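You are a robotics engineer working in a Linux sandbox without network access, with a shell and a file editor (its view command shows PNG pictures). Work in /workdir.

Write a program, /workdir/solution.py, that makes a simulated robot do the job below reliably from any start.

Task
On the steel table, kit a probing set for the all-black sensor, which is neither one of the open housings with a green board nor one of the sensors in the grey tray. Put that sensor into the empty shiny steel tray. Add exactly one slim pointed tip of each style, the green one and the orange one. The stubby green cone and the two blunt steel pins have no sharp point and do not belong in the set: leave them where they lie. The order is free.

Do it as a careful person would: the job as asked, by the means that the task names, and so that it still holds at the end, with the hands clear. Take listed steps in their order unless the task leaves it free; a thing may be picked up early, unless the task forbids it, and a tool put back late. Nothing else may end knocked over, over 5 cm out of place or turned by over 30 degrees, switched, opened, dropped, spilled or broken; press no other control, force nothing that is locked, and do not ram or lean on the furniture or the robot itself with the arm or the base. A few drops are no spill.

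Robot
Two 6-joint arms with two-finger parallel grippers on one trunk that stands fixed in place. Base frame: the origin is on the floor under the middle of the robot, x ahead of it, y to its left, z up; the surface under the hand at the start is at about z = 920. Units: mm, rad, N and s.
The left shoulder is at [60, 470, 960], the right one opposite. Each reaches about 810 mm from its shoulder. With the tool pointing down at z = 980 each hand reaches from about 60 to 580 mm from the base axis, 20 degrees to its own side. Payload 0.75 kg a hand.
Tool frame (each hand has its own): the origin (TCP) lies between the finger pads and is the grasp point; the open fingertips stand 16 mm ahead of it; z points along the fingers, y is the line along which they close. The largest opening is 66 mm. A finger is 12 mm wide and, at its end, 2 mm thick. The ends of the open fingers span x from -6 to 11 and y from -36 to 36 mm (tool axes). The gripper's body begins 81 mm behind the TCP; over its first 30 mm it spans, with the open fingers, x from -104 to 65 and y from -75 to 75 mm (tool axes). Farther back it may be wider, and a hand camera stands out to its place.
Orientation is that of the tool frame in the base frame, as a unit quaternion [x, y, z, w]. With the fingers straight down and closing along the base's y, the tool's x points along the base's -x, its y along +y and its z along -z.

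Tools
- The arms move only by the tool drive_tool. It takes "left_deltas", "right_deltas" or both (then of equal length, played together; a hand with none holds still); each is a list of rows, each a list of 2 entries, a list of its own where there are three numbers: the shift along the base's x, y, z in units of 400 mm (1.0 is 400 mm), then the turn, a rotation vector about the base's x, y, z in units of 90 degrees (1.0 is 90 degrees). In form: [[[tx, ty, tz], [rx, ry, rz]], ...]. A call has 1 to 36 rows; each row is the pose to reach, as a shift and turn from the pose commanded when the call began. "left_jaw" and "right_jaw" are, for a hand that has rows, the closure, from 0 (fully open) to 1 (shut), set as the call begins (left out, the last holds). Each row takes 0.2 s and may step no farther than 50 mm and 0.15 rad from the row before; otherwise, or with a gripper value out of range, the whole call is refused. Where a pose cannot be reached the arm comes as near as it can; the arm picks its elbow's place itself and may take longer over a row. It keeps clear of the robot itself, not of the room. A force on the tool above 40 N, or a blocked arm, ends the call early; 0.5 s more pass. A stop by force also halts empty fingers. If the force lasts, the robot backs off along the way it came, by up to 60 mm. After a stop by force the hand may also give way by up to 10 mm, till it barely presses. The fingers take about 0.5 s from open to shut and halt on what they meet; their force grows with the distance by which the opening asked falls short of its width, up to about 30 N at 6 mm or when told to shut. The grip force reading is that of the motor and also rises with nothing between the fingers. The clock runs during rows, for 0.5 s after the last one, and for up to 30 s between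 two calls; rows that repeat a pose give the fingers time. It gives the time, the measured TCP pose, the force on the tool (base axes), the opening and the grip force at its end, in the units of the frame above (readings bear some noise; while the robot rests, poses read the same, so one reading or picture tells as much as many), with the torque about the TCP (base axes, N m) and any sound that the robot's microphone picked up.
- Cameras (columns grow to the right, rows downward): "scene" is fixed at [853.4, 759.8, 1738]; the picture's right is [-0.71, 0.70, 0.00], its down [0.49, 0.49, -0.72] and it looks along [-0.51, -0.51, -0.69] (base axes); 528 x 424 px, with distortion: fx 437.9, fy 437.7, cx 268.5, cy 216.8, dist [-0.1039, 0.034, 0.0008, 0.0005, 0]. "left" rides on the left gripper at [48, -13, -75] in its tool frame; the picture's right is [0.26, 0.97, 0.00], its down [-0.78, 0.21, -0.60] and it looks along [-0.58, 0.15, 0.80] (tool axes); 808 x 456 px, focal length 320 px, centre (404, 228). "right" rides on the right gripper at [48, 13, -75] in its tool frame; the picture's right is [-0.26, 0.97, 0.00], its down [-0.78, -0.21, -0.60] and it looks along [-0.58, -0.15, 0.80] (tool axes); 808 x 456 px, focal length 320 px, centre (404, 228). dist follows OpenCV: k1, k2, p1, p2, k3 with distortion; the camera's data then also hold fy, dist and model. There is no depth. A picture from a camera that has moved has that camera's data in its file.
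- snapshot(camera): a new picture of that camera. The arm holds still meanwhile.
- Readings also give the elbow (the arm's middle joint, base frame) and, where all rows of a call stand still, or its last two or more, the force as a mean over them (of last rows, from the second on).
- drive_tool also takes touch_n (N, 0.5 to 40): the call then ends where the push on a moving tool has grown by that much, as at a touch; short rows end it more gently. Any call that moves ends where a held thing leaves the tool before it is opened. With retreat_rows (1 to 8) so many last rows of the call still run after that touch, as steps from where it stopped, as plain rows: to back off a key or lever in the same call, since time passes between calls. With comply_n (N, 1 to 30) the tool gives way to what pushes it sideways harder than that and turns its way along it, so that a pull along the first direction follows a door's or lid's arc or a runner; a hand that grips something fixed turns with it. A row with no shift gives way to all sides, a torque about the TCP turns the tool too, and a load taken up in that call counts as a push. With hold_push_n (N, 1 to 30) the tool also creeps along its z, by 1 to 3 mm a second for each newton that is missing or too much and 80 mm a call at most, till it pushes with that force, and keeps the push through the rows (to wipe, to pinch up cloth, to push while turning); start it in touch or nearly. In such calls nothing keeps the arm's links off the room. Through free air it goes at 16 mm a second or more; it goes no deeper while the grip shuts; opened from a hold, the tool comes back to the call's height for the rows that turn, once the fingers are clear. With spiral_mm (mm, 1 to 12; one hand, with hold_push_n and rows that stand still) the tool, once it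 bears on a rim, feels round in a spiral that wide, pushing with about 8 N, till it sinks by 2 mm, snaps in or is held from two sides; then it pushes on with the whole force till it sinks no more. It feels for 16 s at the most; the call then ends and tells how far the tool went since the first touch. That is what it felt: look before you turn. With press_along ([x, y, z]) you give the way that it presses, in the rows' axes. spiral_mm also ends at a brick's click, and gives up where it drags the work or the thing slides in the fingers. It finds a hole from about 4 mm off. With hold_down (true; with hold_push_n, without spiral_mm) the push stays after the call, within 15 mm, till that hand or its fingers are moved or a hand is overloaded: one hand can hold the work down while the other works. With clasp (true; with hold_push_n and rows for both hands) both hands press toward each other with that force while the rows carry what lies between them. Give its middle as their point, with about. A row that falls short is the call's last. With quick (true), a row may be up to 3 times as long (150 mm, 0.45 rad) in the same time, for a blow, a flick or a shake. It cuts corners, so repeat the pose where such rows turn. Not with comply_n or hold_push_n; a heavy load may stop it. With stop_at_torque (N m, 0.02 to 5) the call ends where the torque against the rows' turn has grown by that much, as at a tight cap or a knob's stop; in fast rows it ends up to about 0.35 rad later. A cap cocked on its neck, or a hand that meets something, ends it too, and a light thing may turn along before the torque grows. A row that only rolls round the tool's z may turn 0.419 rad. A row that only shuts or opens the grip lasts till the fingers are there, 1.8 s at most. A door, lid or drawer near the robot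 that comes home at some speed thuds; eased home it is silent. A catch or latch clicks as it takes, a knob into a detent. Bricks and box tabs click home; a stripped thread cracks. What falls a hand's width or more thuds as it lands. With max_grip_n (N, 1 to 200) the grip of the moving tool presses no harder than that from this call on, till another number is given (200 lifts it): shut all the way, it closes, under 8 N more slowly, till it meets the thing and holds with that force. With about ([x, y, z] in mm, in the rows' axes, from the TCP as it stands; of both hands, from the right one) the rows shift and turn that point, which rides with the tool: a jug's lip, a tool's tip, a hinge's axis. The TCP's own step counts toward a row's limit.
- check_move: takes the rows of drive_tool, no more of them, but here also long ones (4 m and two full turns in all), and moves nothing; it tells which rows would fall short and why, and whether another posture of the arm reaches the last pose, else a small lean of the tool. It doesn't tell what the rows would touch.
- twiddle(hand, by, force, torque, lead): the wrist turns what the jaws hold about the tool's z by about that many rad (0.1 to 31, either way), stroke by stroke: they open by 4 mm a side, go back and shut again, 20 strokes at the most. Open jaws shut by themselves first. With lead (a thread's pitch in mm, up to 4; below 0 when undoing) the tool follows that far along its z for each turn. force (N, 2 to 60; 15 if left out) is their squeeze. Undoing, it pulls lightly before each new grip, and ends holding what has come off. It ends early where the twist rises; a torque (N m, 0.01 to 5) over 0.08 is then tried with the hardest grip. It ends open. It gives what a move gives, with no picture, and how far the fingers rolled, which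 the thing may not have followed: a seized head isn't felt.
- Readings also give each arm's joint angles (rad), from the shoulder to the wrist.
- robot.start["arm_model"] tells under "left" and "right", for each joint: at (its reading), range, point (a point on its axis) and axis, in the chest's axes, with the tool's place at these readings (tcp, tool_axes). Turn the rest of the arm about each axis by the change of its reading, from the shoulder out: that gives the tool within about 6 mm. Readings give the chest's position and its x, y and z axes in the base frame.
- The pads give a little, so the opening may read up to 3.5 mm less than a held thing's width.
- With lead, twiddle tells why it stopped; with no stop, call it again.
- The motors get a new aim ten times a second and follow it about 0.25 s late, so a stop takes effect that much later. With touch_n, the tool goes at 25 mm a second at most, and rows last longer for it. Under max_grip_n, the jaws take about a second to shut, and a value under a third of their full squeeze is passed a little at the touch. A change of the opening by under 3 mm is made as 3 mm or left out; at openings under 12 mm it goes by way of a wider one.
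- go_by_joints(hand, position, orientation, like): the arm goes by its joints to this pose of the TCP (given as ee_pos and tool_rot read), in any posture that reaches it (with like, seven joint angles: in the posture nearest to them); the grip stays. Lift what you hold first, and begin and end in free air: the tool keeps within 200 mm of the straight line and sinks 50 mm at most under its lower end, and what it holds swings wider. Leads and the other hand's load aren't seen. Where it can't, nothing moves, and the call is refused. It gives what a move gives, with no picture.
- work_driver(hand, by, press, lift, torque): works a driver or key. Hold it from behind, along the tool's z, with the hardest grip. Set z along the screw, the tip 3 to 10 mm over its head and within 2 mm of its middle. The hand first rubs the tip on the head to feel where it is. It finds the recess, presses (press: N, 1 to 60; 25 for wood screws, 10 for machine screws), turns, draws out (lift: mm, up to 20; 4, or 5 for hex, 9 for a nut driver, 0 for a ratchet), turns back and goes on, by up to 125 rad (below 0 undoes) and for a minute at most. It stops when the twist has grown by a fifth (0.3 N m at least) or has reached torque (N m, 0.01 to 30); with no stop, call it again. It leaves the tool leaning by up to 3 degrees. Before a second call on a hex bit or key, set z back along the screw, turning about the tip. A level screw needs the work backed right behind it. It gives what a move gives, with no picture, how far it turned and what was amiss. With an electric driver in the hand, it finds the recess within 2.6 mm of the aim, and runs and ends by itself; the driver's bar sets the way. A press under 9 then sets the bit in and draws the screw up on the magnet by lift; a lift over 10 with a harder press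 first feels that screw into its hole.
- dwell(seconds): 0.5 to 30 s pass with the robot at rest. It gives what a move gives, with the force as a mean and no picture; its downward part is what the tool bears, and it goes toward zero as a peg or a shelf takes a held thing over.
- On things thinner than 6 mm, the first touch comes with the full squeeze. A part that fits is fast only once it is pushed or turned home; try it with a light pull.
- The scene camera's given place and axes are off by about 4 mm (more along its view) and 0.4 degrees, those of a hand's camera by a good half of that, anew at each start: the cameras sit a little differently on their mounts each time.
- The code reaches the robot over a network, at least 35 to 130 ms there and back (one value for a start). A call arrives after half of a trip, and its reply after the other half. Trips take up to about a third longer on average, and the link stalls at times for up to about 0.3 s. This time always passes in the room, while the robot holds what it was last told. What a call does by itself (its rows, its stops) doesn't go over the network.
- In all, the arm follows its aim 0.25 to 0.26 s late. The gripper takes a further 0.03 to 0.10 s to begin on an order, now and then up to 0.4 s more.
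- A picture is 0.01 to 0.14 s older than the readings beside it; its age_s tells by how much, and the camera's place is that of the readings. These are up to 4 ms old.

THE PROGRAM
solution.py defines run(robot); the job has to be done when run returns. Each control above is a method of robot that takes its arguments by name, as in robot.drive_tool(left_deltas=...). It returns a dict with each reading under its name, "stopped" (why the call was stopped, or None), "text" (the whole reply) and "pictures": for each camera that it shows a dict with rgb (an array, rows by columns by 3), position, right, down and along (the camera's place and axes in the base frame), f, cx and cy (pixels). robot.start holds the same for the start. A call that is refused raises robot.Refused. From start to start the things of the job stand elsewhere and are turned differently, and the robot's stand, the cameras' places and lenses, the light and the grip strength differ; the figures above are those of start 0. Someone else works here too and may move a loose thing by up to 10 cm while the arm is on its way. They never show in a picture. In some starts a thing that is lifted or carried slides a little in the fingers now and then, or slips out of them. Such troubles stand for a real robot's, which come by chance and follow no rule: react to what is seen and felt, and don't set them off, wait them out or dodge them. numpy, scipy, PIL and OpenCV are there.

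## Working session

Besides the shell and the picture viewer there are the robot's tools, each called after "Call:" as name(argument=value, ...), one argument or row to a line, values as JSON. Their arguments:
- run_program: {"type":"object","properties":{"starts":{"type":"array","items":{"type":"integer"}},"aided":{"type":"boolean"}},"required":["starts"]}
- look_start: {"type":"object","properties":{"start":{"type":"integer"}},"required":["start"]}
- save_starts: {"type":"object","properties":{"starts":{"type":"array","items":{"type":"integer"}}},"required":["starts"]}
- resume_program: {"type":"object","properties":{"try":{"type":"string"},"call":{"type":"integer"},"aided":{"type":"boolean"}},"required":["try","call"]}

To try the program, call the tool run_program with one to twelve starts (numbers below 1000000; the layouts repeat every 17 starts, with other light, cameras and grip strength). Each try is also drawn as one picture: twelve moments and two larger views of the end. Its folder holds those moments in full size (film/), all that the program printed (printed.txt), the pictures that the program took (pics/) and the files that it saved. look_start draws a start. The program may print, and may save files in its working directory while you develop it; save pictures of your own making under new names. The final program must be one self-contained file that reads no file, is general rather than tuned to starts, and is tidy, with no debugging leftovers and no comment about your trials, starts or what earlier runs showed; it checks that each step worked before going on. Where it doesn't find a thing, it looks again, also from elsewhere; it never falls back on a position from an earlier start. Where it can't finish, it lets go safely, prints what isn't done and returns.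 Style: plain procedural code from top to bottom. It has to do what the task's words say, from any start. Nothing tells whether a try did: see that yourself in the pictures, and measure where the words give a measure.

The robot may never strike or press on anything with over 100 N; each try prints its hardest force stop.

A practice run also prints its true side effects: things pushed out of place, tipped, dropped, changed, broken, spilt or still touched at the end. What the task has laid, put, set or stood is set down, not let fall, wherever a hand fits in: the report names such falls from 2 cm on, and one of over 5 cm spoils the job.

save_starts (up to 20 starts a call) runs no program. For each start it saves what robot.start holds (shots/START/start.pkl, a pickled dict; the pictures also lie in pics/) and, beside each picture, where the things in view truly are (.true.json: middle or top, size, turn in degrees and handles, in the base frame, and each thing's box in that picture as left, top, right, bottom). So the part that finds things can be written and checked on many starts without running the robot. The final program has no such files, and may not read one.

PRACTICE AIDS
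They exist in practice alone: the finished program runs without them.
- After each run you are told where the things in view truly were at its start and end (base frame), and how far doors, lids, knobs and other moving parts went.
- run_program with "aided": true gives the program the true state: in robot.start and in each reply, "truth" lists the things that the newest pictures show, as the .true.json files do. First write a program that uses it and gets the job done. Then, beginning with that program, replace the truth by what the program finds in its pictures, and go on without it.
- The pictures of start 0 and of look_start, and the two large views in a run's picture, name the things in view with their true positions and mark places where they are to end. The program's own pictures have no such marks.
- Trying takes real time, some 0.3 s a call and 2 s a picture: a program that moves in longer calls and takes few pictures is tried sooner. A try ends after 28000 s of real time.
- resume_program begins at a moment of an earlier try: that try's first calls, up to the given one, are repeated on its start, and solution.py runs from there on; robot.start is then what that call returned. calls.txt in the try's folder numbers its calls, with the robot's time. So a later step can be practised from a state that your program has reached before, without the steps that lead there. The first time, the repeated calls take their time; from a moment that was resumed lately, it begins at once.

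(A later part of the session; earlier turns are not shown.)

View /workdir/z.png

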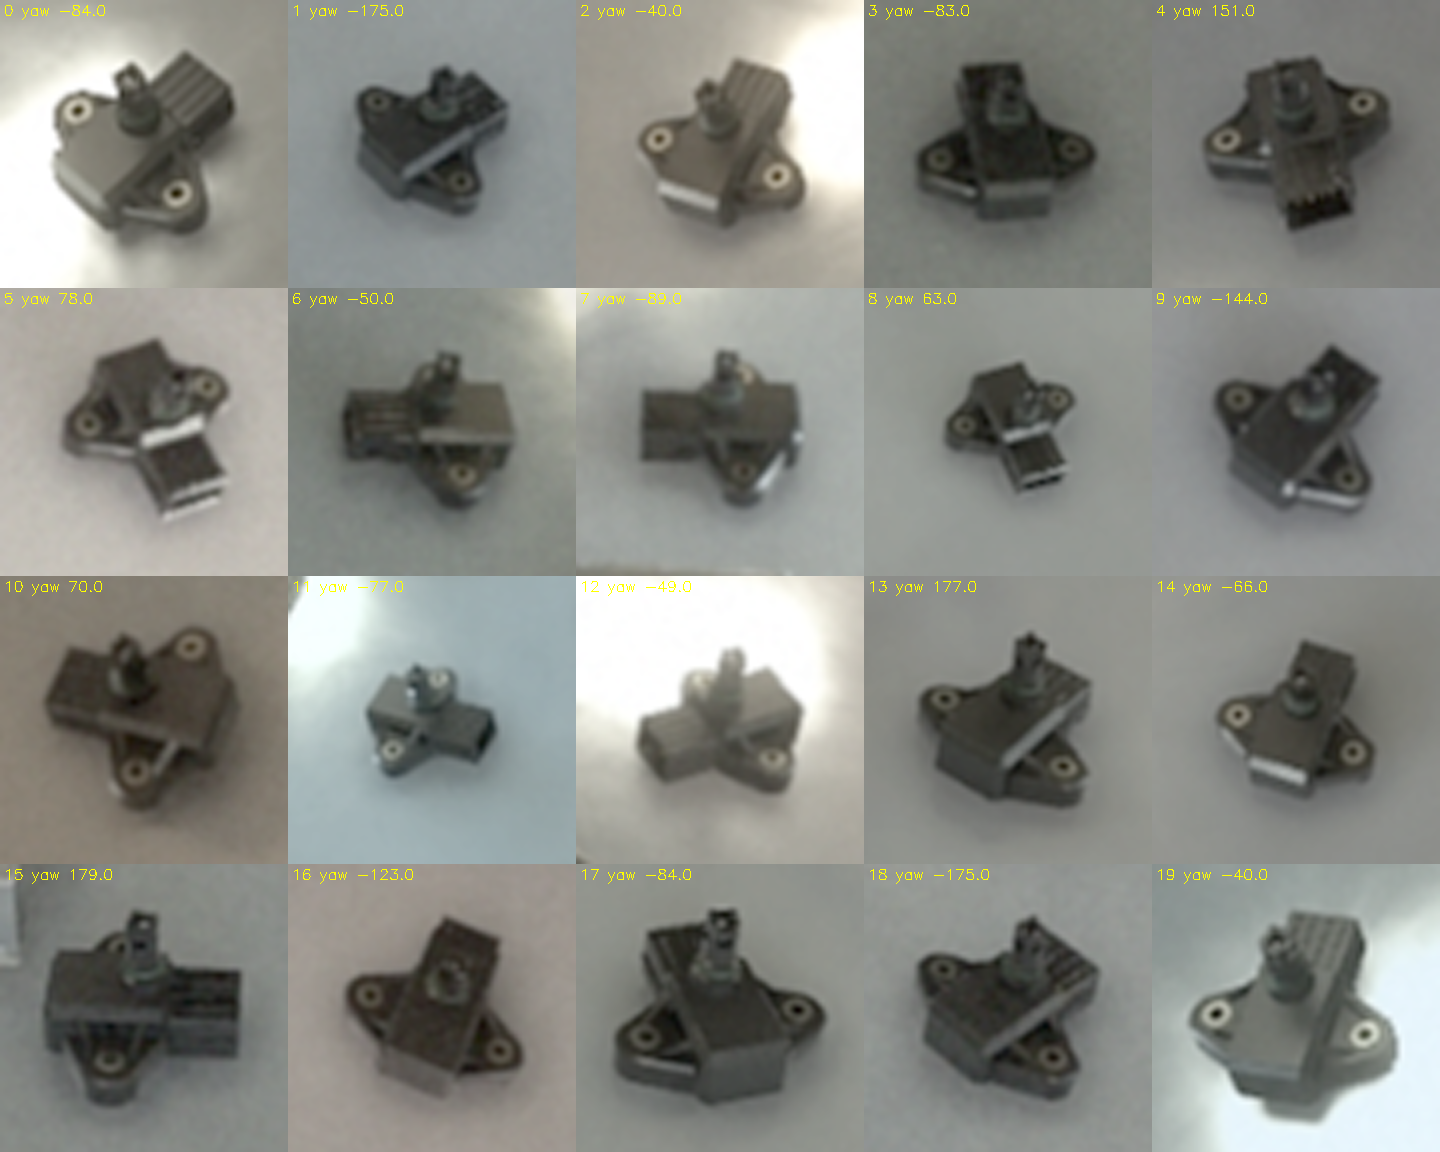

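Call:
run_program(
  starts=[0],
  aided=true,
)

```text
start 0: the program ran to its end; ended at 26 s after 35 calls; force stops 0; side effects: none; picture: runs/002_start0/film.png
truly, at the start (base frame, mm): pressure sensor middle [656.0, 286.0, 957.0], turned -84.0 degrees; steel tray middle [355.0, 0.0, 945.0], turned 165.0 degrees; dosing nozzle middle [510.0, -167.0, 927.0], turned 0.0 degrees; dosing nozzle middle [410.0, -167.0, 927.0], turned 0.0 degrees; tumbling cone middle [684.0, 46.0, 932.0], turned 23.0 degrees; eight millimetre gauge pin middle [631.0, -163.0, 925.0], turned 0.0 degrees; nine millimetre gauge pin middle [371.0, 227.0, 926.0], turned 0.0 degrees
truly, at the end (base frame, mm): pressure sensor middle [656.0, 286.0, 957.0], turned -84.0 degrees; steel tray middle [355.0, 0.0, 945.0], turned 165.0 degrees; dosing nozzle middle [510.0, -167.0, 927.0], turned 0.0 degrees; dosing nozzle middle [410.0, -167.0, 927.0], turned 0.0 degrees; tumbling cone middle [684.0, 46.0, 932.0], turned 23.0 degrees; eight millimetre gauge pin middle [631.0, -163.0, 925.0], turned 0.0 degrees; nine millimetre gauge pin middle [371.0, 227.0, 926.0], turned 0.0 degrees; long harness plug middle [768.0, 433.0, 930.0], turned -125.0 degrees; harness wire middle [856.0, 374.0, 925.0]; staked housing middle [590.0, -435.0, 937.0], turned -95.0 degrees; harness wire middle [853.0, -113.0, 924.0]; staked housing middle [730.0, -465.0, 937.0], turned -94.0 degrees; long harness coil middle [938.0, 211.0, 934.0], turned -38.0 degrees; short harness coil middle [863.0, -1.0, 927.0], turned -50.0 degrees; short harness plug middle [939.0, -146.0, 930.0], turned 72.0 degrees; returned sensor middle [590.0, -610.0, 961.0], turned 1.0 degrees
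3 -0.1] [-16.9, 12.3, -4.8] None [] [0.572, 0.37, 0.0, 1.358, -0.625, 1.014, 1.098]
left n 1 t 12.9 err [0.2 0.1 0.5] [0.5 0.2 0.2] [-16.7, 10.9, -5.3] None [] [0.572, 0.375, 0.0, 1.342, -0.62, 1.033, 1.093]
left n 9 t 15.3 err [-2.7 -2.4 -1. ] [-0.8  1.   0. ] [-20.1, 0.2, -4.1] None [] [0.03, 0.37, 0.0, 1.356, 0.627, 1.03, -1.086]
left n 1 t 16.1 err [ 0.2 -0.9  0.8] [-0.7  0.4 -0.4] [-20.1, 0.0, -4.7] None [] [0.026, 0.375, 0.0, 1.344, 0.627, 1.031, -1.098]
taken
dict_keys(['stopped', 'text', 'taken', 'truth', 'pictures'])
left hand would fall short: row 1 (row 1: the arm is stretched; short by 99.0 mm and 0.0 rad; no clear posture reaches the last pose from here)
right n 12 t 19.3 err [-0.9 -1.5  0.7] [ 0.3  1.6 -0.3] [-25.9, -12.0, -15.6] None [] [0.415, 0.583, 0.0, 0.639, 0.019, 1.943, -1.145]
right n 1 t 20.1 err [ 3.2 -1.4 -6.9] [0.2 1.  0.2] [19.3, 8.4, 11.2] None [] [0.415, 0.583, 0.0, 0.667, 0.007, 1.909, -1.155]
right n 3 t 21.3 err [-3.1 -0.9 12.2] [ 0.1 -1.2  0.2] [4.8, 2.8, 8.0] None [] [0.534, 0.609, 0.0, 0.763, -0.009, 1.752, -1.042]
right n 1 t 22.1 err [-2.2  1.1 -2.8] [-0.5  0.3  0.1] [-12.1, -7.1, -3.2] None [] [0.534, 0.639, 0.0, 0.761, -0.005, 1.752, -1.04]
right n 2 t 23.1 err [ 2.1 -2.3  1.5] [0.1 0.1 0.2] [-4.1, -2.7, 2.9] None [] [0.571, 0.702, 0.0, 0.768, 0.0, 1.672, -1.004]
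right n 1 t 23.9 err [1.6 1.1 0.3] [ 0.4 -0.2 -0.2] [6.2, 3.2, 6.5] None [] [0.576, 0.702, 0.0, 0.771, 0.002, 1.662, -0.991]
right n 1 t 24.7 err [-0.5 -0.4 -5.4] [-0.3  0.3 -0.2] [10.9, 5.7, 6.7] None [] [0.578, 0.695, 0.0, 0.902, -0.002, 1.552, -0.99]
right n 1 t 25.4 err [-1.   0.5 -3.2] [-0.3  0.3 -0.2] [-19.1, -12.5, -7.3] None [] [0.579, 0.696, 0.0, 0.894, -0.003, 1.56, -0.988]
clock: 25.4
left_ee_pos: [600.6, 355.9, 1020.6]
left_tool_rot: [0.408, 0.845, -0.155, 0.308]
left_wrist_force: [-19.7, -1.2, -4.4]
left_ft_torque: [-0.13, 0.08, -0.01]
left_finger_gap: 65.9
left_grasp_force: 0.1
left_joint angles: [0.024, 0.377, 0.0, 1.342, 0.627, 1.031, -1.098]
left_elbow: [226.0, 465.9, 1217.0]
right_ee_pos: [509.0, -176.5, 946.8]
right_tool_rot: [-0.706, 0.708, 0.0, -0.004]
right_wrist_force: [-19.1, -12.5, -7.3]
right_ft_torque: [0.33, -0.33, 0.02]
right_finger_gap: 65.9
right_grasp_force: 0.1
right_joint angles: [0.579, 0.696, 0.0, 0.894, -0.003, 1.56, -0.988]
right_elbow: [259.0, -339.9, 1152.2]
right joints allow a turn about the tool's z of: [4.014, -1.92]
chest position: [0.1, -0.0, 960.1]
chest axes: [[1.0, 0.0, 0.0], [0.0, 1.0, 0.0], [0.0, 0.0, 1.0]]
```

```bash
cd /workdir; ls runs/002_start0 runs/002_start0/pics; head -c 3500 runs/002_start0/printed.txt | tail -n +2; head -5 runs/002_start0/calls.txt | cut -c1-200; python3 - <<'E'
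import pickle,numpy as np,cv2
L=pickle.load(open('runs/002_start0/log.pkl','rb'))
print([list(x['pictures']) for x in L]); print(L[0]['taken'])
ims=[list(x['pictures'].values())[0]['rgb'] for x in L[:11]]
cv2.imwrite('z.png',np.vstack([np.hstack(ims[i*2+1:i*2+3]) for i in range(3)])[...,::-1])
cv2.imwrite('z2.png',np.vstack([np.hstack(ims[i*2+7:i*2+9]) for i in range(2)])[...,::-1])
E
```

```text
runs/002_start0:
calls.txt
film
film.png
log.pkl
pics
printed.txt
solution.py

runs/002_start0/pics:
000_left.json
000_left.png
000_right.json
000_right.png
000_scene.json
000_scene.png
003_left.json
003_left.png
007_left.json
007_left.png
010_left.json
010_left.png
013_left.json
013_left.png
017_left.json
017_left.png
020_left.json
020_left.png
024_left.json
024_left.png
028_right.json
028_right.png
032_right.json
032_right.png
035_right.json
035_right.png
038_right.json
038_right.png
039_scene.json
039_scene.png
left n 10 t 2.6 err [-3.3  0.6 -0.4] [0.4 0.3 0. ] [-18.9, 5.3, -12.0] None [] [0.302, 0.237, 0.0, 1.126, -0.005, 1.785, 0.002]
left n 1 t 3.3 err [ 0.5 -0.9  0.2] [ 0.3 -0.1 -0.1] [-15.8, 4.8, -8.4] None [] [0.304, 0.25, 0.0, 1.107, -0.005, 1.789, 0.002]
left n 2 t 4.4 err [-0.7 -1.7  5.4] [-0.2 -0.4 -0.2] [3.5, -2.3, 7.5] None [] [0.304, 0.316, 0.0, 1.138, -0.002, 1.506, 0.002]
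left n 1 t 5.2 err [ 2.2  0.2 -0.9] [-0.2 -0.4  0.1] [3.1, -1.9, 8.3] None [] [0.298, 0.321, 0.0, 1.152, -0.002, 1.489, 0.0]
left n 2 t 6.2 err [-0.2 -0.2 -0.2] [-0.1  0.6 -0. ] [3.4, -1.9, 7.1] None [] [0.298, 0.37, 0.0, 1.218, 0.003, 1.3, -0.002]
left n 1 t 7.0 err [ 1.6 -0.  -6.7] [ 0.1  0.1 -0. ] [9.0, -3.0, 6.7] None [] [0.298, 0.37, 0.0, 1.239, -0.002, 1.272, -0.002]
left n 3 t 8.2 err [  0.9   0.3 -16.3] [0.5 1.9 0.1] [20.4, -7.4, 3.2] None [] [0.298, 0.276, 0.0, 1.433, 0.0, 0.859, 0.002]
left n 1 t 9.0 err [ 0.7  0.5 -4.1] [0.1 0.3 0.1] [12.6, -3.6, -1.0] None [] [0.298, 0.253, 0.0, 1.436, 0.0, 0.848, -0.002]
left n 1 t 9.8 err [-4.4  1.9 23.3] [-0.6 -2.   0. ] [-1.9, 1.5, 4.6] None [] [0.298, 0.272, 0.0, 1.438, -0.002, 0.698, 0.0]
left n 1 t 10.5 err [ 0.7  0.5 -4.8] [0.1 0.1 0.2] [-14.6, 5.9, -2.2] None [] [0.298, 0.323, 0.0, 1.438, -0.002, 0.684, 0.002]
left n 5 t 12.2 err [ 0.5  0.2 -0.9] [ 0.3 -0.3 -0.1] [-16.9, 12.3, -4.8] None [] [0.572, 0.37, 0.0, 1.358, -0.625, 1.014, 1.098]
left n 1 t 12.9 err [0.2 0.1 0.5] [0.5 0.2 0.2] [-16.7, 10.9, -5.3] None [] [0.572, 0.375, 0.0, 1.342, -0.62, 1.033, 1.093]
left n 9 t 15.3 err [-2.7 -2.4 -1. ] [-0.8  1.   0. ] [-20.1, 0.2, -4.1] None [] [0.03, 0.37, 0.0, 1.356, 0.627, 1.03, -1.086]
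left n 1 t 16.1 err [ 0.2 -0.9  0.8] [-0.7  0.4 -0.4] [-20.1, 0.0, -4.7] None [] [0.026, 0.375, 0.0, 1.344, 0.627, 1.031, -1.098]
taken
dict_keys(['stopped', 'text', 'taken', 'truth', 'pictures'])
left hand would fall short: row 1 (row 1: the arm is stretched; short by 99.0 mm and 0.0 rad; no clear posture reaches the last pose from here)
right n 12 t 19.3 err [-0.9 -1.5  0.7] [ 0.3  1.6 -0.3] [-25.9, -12.0, -15.6] None [] [0.415, 0.583, 0.0, 0.639, 0.019, 1.943, -1.145]
right n 1 t 20.1 err [ 3.2 -1.4 -6.9] [0.2 1.  0.2] [19.3, 8.4, 11.2] None [] [0.415, 0.583, 0.0, 0.667, 0.007, 1.909, -1.155]
right n 3 t 21.3 err [-3.1 -0.9 12.2] [ 0.1 -1.2  0.2] [4.8, 2.8, 8.0] None [] [0.534, 0.609, 0.0, 0.763, -0.009, 1.752, -1.042]
right n 1 t 22.1 err [-2.2  1.1 -2.8] [-0.5  0.3  0.1] [-12.1, -7.1, -3.2] None [] [0.534, 0.639, 0.0, 1 2.6 s drive_tool
2 3.3 s drive_tool
3 3.4 s snapshot
4 4.4 s drive_tool
5 5.2 s drive_tool
[['left'], ['left'], ['left'], ['left'], ['left'], ['left'], ['left'], ['right'], ['right'], ['right'], ['right'], ['scene']]
```

View /workdir/z.png

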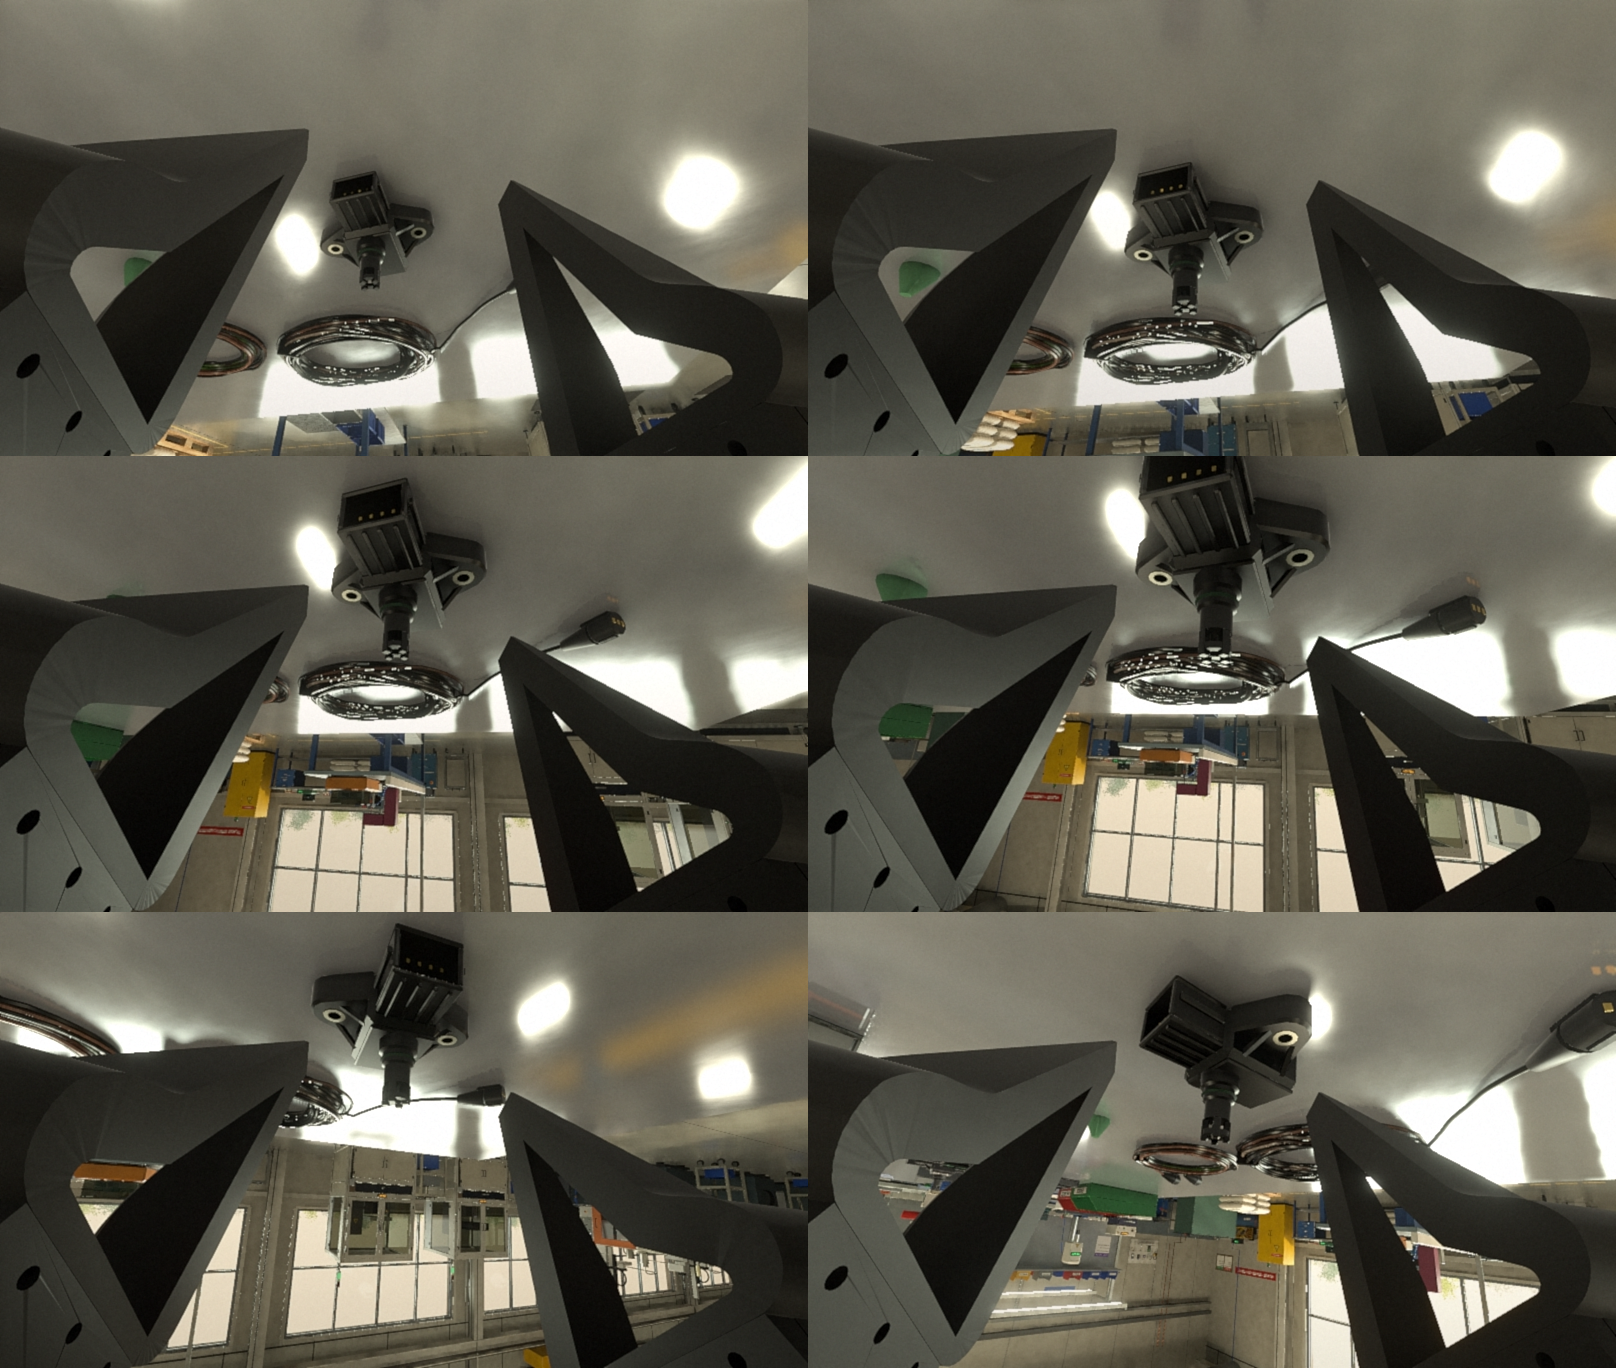

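View /workdir/z2.png

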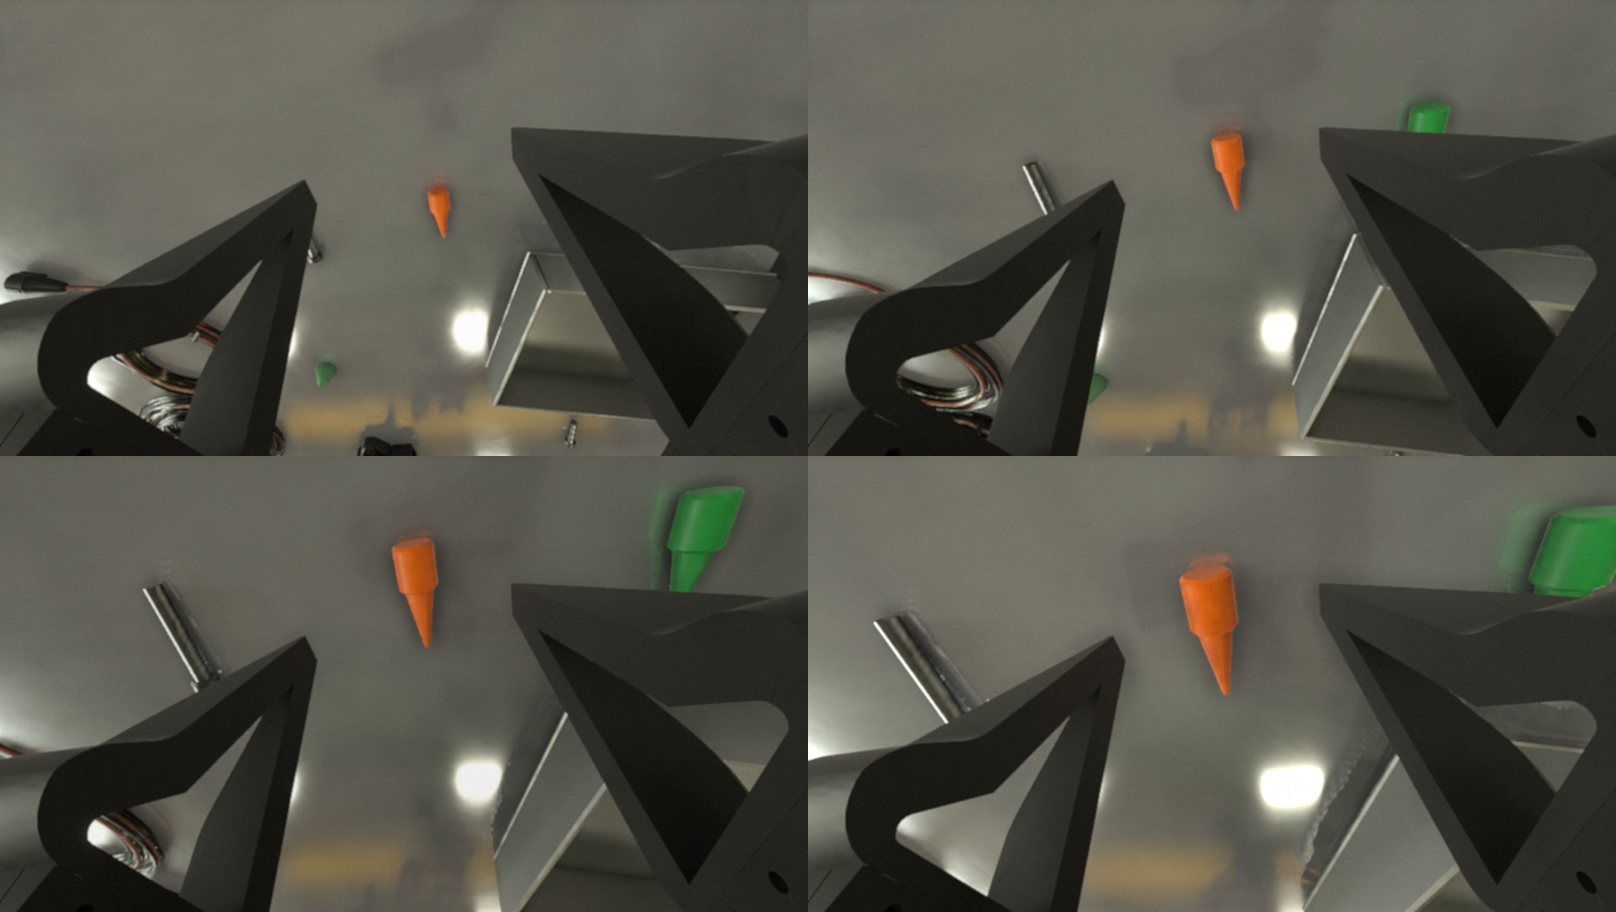

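```bash
cd /workdir; cat > dev.py <<'E'
import pickle,json,numpy as np,cv2
from scipy.spatial.transform import Rotation as Rot
from scipy.optimize import least_squares
np.set_printoptions(suppress=True,precision=2,linewidth=170)
def proj(c,P):
    d=np.atleast_2d(P)-c['position']
    x=d@c['right']/(d@c['along']);y=d@c['down']/(d@c['along'])
    if 'dist' in c:
        k1,k2,p1,p2,k3=c['dist'];r=x*x+y*y;g=1+k1*r+k2*r*r+k3*r**3
        x,y=x*g+2*p1*x*y+p2*(r+2*x*x),y*g+p1*(r+2*y*y)+2*p2*x*y
    return np.c_[c['cx']+c['f']*x,c['cy']+c.get('fy',c['f'])*y]
def moved(c,x,about=None):
    R=Rot.from_rotvec(np.radians(x[3:6])); c=dict(c)
    a=c['position'] if about is None else about
    c['position']=a+R.apply(c['position']-a)+x[:3]
    for k in('right','down','along'): c[k]=R.apply(c[k])
    return c
S=np.array([[i,j,k] for i in(-.5,.5) for j in(-.5,.5) for k in(-.5,.5)])
def corners(t):
    s=np.array(t['size'])
    if t['tilt']>80 and t['yaw']==0: s=s[[0,2,1]]
    elif t['tilt']>2: return None
    return Rot.from_euler('z',t['yaw'],degrees=True).apply(S*s)+t['centre']
def truecam(c,things,about=None):
    H,W=c['rgb'].shape[:2]
    ob=[(corners(t),np.array(t['box'],float)) for t in things if 'box' in t and corners(t) is not None and 'wire' not in t['name']]
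    def res(x):
        cc=moved(c,x,about);o=[]
        for P,b in ob:
            if ((P-cc['position'])@c['along']).min()<20: o+=[0]*4; continue
            u=proj(cc,P);m=np.r_[u.min(0),u.max(0)]-b
            o+=list(m*((b>0)&(b<[W,H,W,H])))
        return np.r_[o,x[:3]/100]
    r=least_squares(res,np.zeros(6),loss='soft_l1')
    return r.x,np.abs(r.fun[:-3]).mean(),len(ob)
E
python3 - <<'E'
from dev import *
L=pickle.load(open('runs/002_start0/log.pkl','rb'))
for x in L:
    n,c=list(x['pictures'].items())[0]
    R=np.array([c['right'],c['down'],c['along']])
    if n!='scene':
        sg=1 if n=='left' else -1
        Rt=np.array([[.26*sg,.97,0],[-.78,.21*sg,-.6],[-.58,.15*sg,.8]])
        T=R.T@Rt; tcp=c['position']-T@np.array([48,-13*sg,-75])
    else: tcp=None;T=np.eye(3)
    e,m,k=truecam(c,x['truth'],tcp)
    print(n,tcp,e,'tool',T.T@e[:3],T.T@e[3:],round(m,2),k)
for s in range(20):
    d=pickle.load(open(f'shots/{s}/start.pkl','rb'))
    for cam in ('right','scene'):
        t=json.load(open(f'shots/{s}/pics/000_{cam}.true.json'))['things']
        e,m,k=truecam(d['pictures'][cam],t,np.array(d['right_ee_pos']) if cam=='right' else None)
        print(s,cam,e,round(m,2),k,end=' | ')
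    print(d['pictures']['right']['f'])
E
```

```text
left [ 465.99  343.44 1099.97] [0. 0. 0. 0. 0. 0.] tool [0. 0. 0.] [0. 0. 0.] nan 0
left [ 524.99  326.77 1058.69] [0. 0. 0. 0. 0. 0.] tool [0. 0. 0.] [0. 0. 0.] nan 0
left [ 553.11  317.81 1013.09] [0. 0. 0. 0. 0. 0.] tool [0. 0. 0.] [0. 0. 0.] nan 0
left [ 580.8   309.48 1036.49] [0. 0. 0. 0. 0. 0.] tool [0. 0. 0.] [0. 0. 0.] nan 0
left [ 609.5   300.46 1014.92] [0. 0. 0. 0. 0. 0.] tool [0. 0. 0.] [0. 0. 0.] nan 0
left [ 571.16  259.28 1021.02] [0. 0. 0. 0. 0. 0.] tool [0. 0. 0.] [0. 0. 0.] nan 0
left [ 600.4   354.64 1020.71] [0. 0. 0. 0. 0. 0.] tool [0. 0. 0.] [0. 0. 0.] nan 0
right [ 513.57 -267.8  1073.47] [0. 0. 0. 0. 0. 0.] tool [0. 0. 0.] [0. 0. 0.] nan 0
right [ 508.25 -205.41 1017.35] [0. 0. 0. 0. 0. 0.] tool [0. 0. 0.] [0. 0. 0.] nan 0
right [ 511.85 -175.39  980.4 ] [0. 0. 0. 0. 0. 0.] tool [0. 0. 0.] [0. 0. 0.] nan 0
right [ 509.2  -175.98  947.09] [0. 0. 0. 0. 0. 0.] tool [0. 0. 0.] [0. 0. 0.] nan 0
scene None [0. 0. 0. 0. 0. 0.] tool [0. 0. 0.] [0. 0. 0.] nan 0
0 right [-16.54  11.45  -1.9   -0.69  -6.54   4.21] 7.93 7 | 0 scene [ 48.9  -36.61  49.93   2.91   0.55  -1.66] 3.5 7 | 320.1
1 right [-37.05 -38.63  13.36  11.08  -4.72  -0.7 ] 14.01 5 | 1 scene [ 5.01 11.77 24.56 -0.54  0.01  0.44] 3.01 7 | 320.1
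2 right [-13.98  13.41   5.47  -5.54  -3.27  -1.06] 2.72 5 | 2 scene [ 55.2  -28.75 102.16   3.69   1.08  -1.78] 2.44 7 | 320.1
3 right [-2.71 -3.47 24.42 -3.25  2.3   2.26] 2.66 5 | 3 scene [-32.85  -7.15  53.33   0.82  -2.27   0.6 ] 1.94 7 | 320.1
4 right [ 10.16 -24.78  71.01   6.79   3.75   3.81] 10.72 5 | 4 scene [ 34.92 -18.99  31.66   1.73   0.75  -1.16] 2.53 7 | 320.1
5 right [ -1.32 -28.68 177.48   2.26  16.03  -3.31] 8.09 6 | 5 scene [-33.99  11.35  43.12  -0.84  -2.89   0.09] 2.68 7 | 320.1
6 right [-1.59 12.67  8.95 -1.1   0.7  -3.05] 2.38 4 | 6 scene [-8.23  7.88 21.16 -0.69 -1.06  0.  ] 2.25 7 | 320.1
7 right [-5.01 14.59  0.27  1.24 -1.79  2.96] 10.18 6 | 7 scene [11.16  8.36 20.93 -0.66  0.63  0.21] 1.57 8 | 320.1
8 right [ -9.14 -17.08 -14.53   5.55  -2.58   1.88] 14.34 7 | 8 scene [-67.28  23.52  49.14  -1.26  -3.62   0.33] 1.88 7 | 320.1
9 right [-22.15   2.8  -16.25   1.1   -7.22  -0.1 ] 10.75 7 | 9 scene [-52.28   6.62  34.06   0.    -3.11   0.37] 3.14 7 | 320.1
10 right [ -5.99 -43.53  87.79   8.33   9.38  -0.36] 8.65 5 | 10 scene [ 27.98 -40.37  79.23   3.47   0.52  -1.15] 2.4 7 | 320.1
11 right [-13.   -13.28 -12.85   4.39  -4.34   0.  ] 8.85 6 | 11 scene [-24.87  -7.28  29.64   1.53  -0.89   0.16] 2.37 7 | 320.1
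12 right [-5.16 -4.82 17.12  8.43  5.36 -0.91] 3.12 5 | 12 scene [26.01  3.13 18.4  -0.62  1.66  0.2 ] 2.81 7 | 320.1
13 right [-40.83  25.27  97.22  -4.21   5.42  -0.94] 5.38 6 | 13 scene [ 5.84  3.45 15.61 -0.56 -0.44  0.19] 3.47 7 | 320.1
14 right [-7.35  8.39  0.11 -2.28  0.29  0.19] 6.95 7 | 14 scene [ 28.79 -57.7   39.95   2.53   0.96  -1.53] 2.36 7 | 320.1
15 right [-26.14 -27.29 -32.45   7.9   -1.99  -2.05] 13.74 5 | 15 scene [  5.22 -15.45   3.2   -0.03   0.58  -0.97] 1.93 7 | 320.1
16 right [-6.32  8.6   4.01 -1.83 -1.33  1.18] 2.76 5 | 16 scene [-59.84 -15.76  54.46   1.56  -3.99   0.23] 2.4 7 | 320.1
17 right [-20.33  12.8   -5.54  -0.91  -7.22   3.86] 7.22 7 | 17 scene [ 0.97  4.98 14.46  0.18 -0.57 -0.22] 2.7 7 | 320.1
18 right [  2.07 -84.75  77.46  16.6    7.97  -0.43] 13.35 5 | 18 scene [-3.66 -2.46 21.59 -0.07 -0.97  0.33] 3.74 7 | 320.1
19 right [-13.62  -4.7  -11.1   -1.21  -6.07  -0.49] 10.4 7 | 19 scene [ 33.1  -22.56  61.16   2.54  -0.3   -1.67] 2.73 7 | 320.1/workdir/dev.py:35: RuntimeWarning: Mean of empty slice.
  return r.x,np.abs(r.fun[:-3]).mean(),len(ob)
numpy/_core/_methods.py:144: RuntimeWarning: invalid value encountered in scalar divide
  ret = ret.dtype.type(ret / rcount)
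```

```bash
cd /workdir; cat > solution.py <<'E'
import numpy as np, time, pickle
from scipy.spatial.transform import Rotation as Rot
SH={'left':np.array([60,470,960.]),'right':np.array([60,-470,960.])}
def pose(r,h): return np.array(r[h+'_ee_pos']),Rot.from_quat(r[h+'_tool_rot'])
def orient(az,tilt,roll=0):
    return Rot.from_euler('z',az)*Rot.from_euler('y',-tilt)*Rot.from_euler('z',roll)*Rot.from_quat([0,1,0,0])
def run(robot):
    log=[];cmd={}
    def rec(h,kind,r):
        log.append(dict(h=h,kind=kind,p=cmd[h][0],q=cmd[h][1].as_quat(),r={k:v for k,v in r.items() if k not in('pictures','truth')}))
    def move(h,p,R,step=40,**kw):
        p0,R0=cmd[h]
        dp=np.array(p)-p0; dr=(R*R0.inv()).as_rotvec()
        n=int(max(1,np.ceil(np.linalg.norm(dp)/step),np.ceil(np.linalg.norm(dr)/.14)))
        rows=[[list(dp*(i+1)/n/400),list(dr*(i+1)/n/(np.pi/2))] for i in range(n)]
        r=robot.drive_tool(**{h+'_deltas':rows},**kw); cmd[h]=(np.array(p,float),R)
        rec(h,'move',r)
        for i in range(2): rec(h,'dwell',robot.dwell(seconds=.5))
    rng=np.random.default_rng(0)
    for h,az in (('left',-.3),('right',.5)):
        u=np.array([np.cos(az),np.sin(az),0]);v=np.array([-u[1],u[0],0])
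        for rad,tilt in ((420,0),(530,0),(610,.55)):
            p=SH[h]+rad*u+[0,0,100];R=orient(az,tilt)
            r=robot.go_by_joints(hand=h,position=list(p),orientation=list(R.as_quat()));cmd[h]=(p,R);rec(h,'joints',r)
            rec(h,'dwell',robot.dwell(seconds=.5))
            for d in ([0,0,-20],[0,0,-5],[0,0,-5],[0,0,-5],[0,0,5],[0,0,5],[0,0,5],[0,0,5],[0,0,5],[0,0,10],5*v,5*v,10*v,-5*v,-5*v,-10*v,-20*u,5*u,5*u,10*u):
                p=p+d;move(h,p,R)
        p=SH[h]+300*u+[0,0,150];move(h,p,orient(az,0))
    pickle.dump((log,robot.start['arm_model']),open('log.pkl','wb'))
E
```

```text
(no output)
```

Call:
run_program(
  starts=[1],
  aided=true,
)

```text
start 1: the program crashed; ended at 63 s after 63 calls; force stops 0; side effects: none; picture: runs/003_start1/film.png
truly, at the start (base frame, mm): pressure sensor middle [623.0, 149.0, 957.0], turned -175.0 degrees; steel tray middle [330.0, -14.0, 945.0], turned -8.0 degrees; dosing nozzle middle [510.0, -217.0, 927.0], turned 0.0 degrees; dosing nozzle middle [410.0, -217.0, 927.0], turned 0.0 degrees; tumbling cone middle [706.0, 11.0, 932.0], turned -169.0 degrees; eight millimetre gauge pin middle [631.0, -213.0, 925.0], turned 0.0 degrees; nine millimetre gauge pin middle [371.0, 177.0, 926.0], turned 0.0 degrees
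truly, at the end (base frame, mm): pressure sensor middle [623.0, 149.0, 957.0], turned -175.0 degrees; steel tray middle [330.0, -14.0, 945.0], turned -8.0 degrees; dosing nozzle middle [510.0, -217.0, 927.0], turned 0.0 degrees; dosing nozzle middle [410.0, -217.0, 927.0], turned 0.0 degrees; tumbling cone middle [706.0, 11.0, 932.0], turned -169.0 degrees; eight millimetre gauge pin middle [631.0, -213.0, 925.0], turned 0.0 degrees; nine millimetre gauge pin middle [371.0, 177.0, 926.0], turned 0.0 degrees; long harness plug middle [768.0, 383.0, 930.0], turned -125.0 degrees; harness wire middle [856.0, 324.0, 925.0]
Traceback (most recent call last):
  File "solution.py", line 24, in run
    r=robot.go_by_joints(hand=h,position=list(p),orientation=list(R.as_quat()));cmd[h]=(p,R);rec(h,'joints',r)
Refused: it found no way there; nothing moved
```

```bash
cd /workdir; sed -i 's/((420,0),(530,0),(610,.55))/((400,0),(490,0),(600,.55))/; s/rad\*u+\[0,0,100\]/rad*u+[0,0,90]/' solution.py
```

```text
(no output)
```

Call:
run_program(
  starts=[1],
  aided=true,
)

```text
start 1: the program ran to its end; ended at 381 s after 378 calls; force stops 0; side effects: none; picture: runs/004_start1/film.png
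truly, at the start (base frame, mm): pressure sensor middle [623.0, 149.0, 957.0], turned -175.0 degrees; steel tray middle [330.0, -14.0, 945.0], turned -8.0 degrees; dosing nozzle middle [510.0, -217.0, 927.0], turned 0.0 degrees; dosing nozzle middle [410.0, -217.0, 927.0], turned 0.0 degrees; tumbling cone middle [706.0, 11.0, 932.0], turned -169.0 degrees; eight millimetre gauge pin middle [631.0, -213.0, 925.0], turned 0.0 degrees; nine millimetre gauge pin middle [371.0, 177.0, 926.0], turned 0.0 degrees
truly, at the end (base frame, mm): pressure sensor middle [623.0, 149.0, 957.0], turned -175.0 degrees; steel tray middle [330.0, -14.0, 945.0], turned -8.0 degrees; dosing nozzle middle [510.0, -217.0, 927.0], turned 0.0 degrees; dosing nozzle middle [410.0, -217.0, 927.0], turned 0.0 degrees; tumbling cone middle [706.0, 11.0, 932.0], turned -169.0 degrees; eight millimetre gauge pin middle [631.0, -213.0, 925.0], turned 0.0 degrees; nine millimetre gauge pin middle [371.0, 177.0, 926.0], turned 0.0 degrees; staked housing middle [590.0, -485.0, 937.0], turned -95.0 degrees; long harness plug middle [768.0, 383.0, 930.0], turned -125.0 degrees
```

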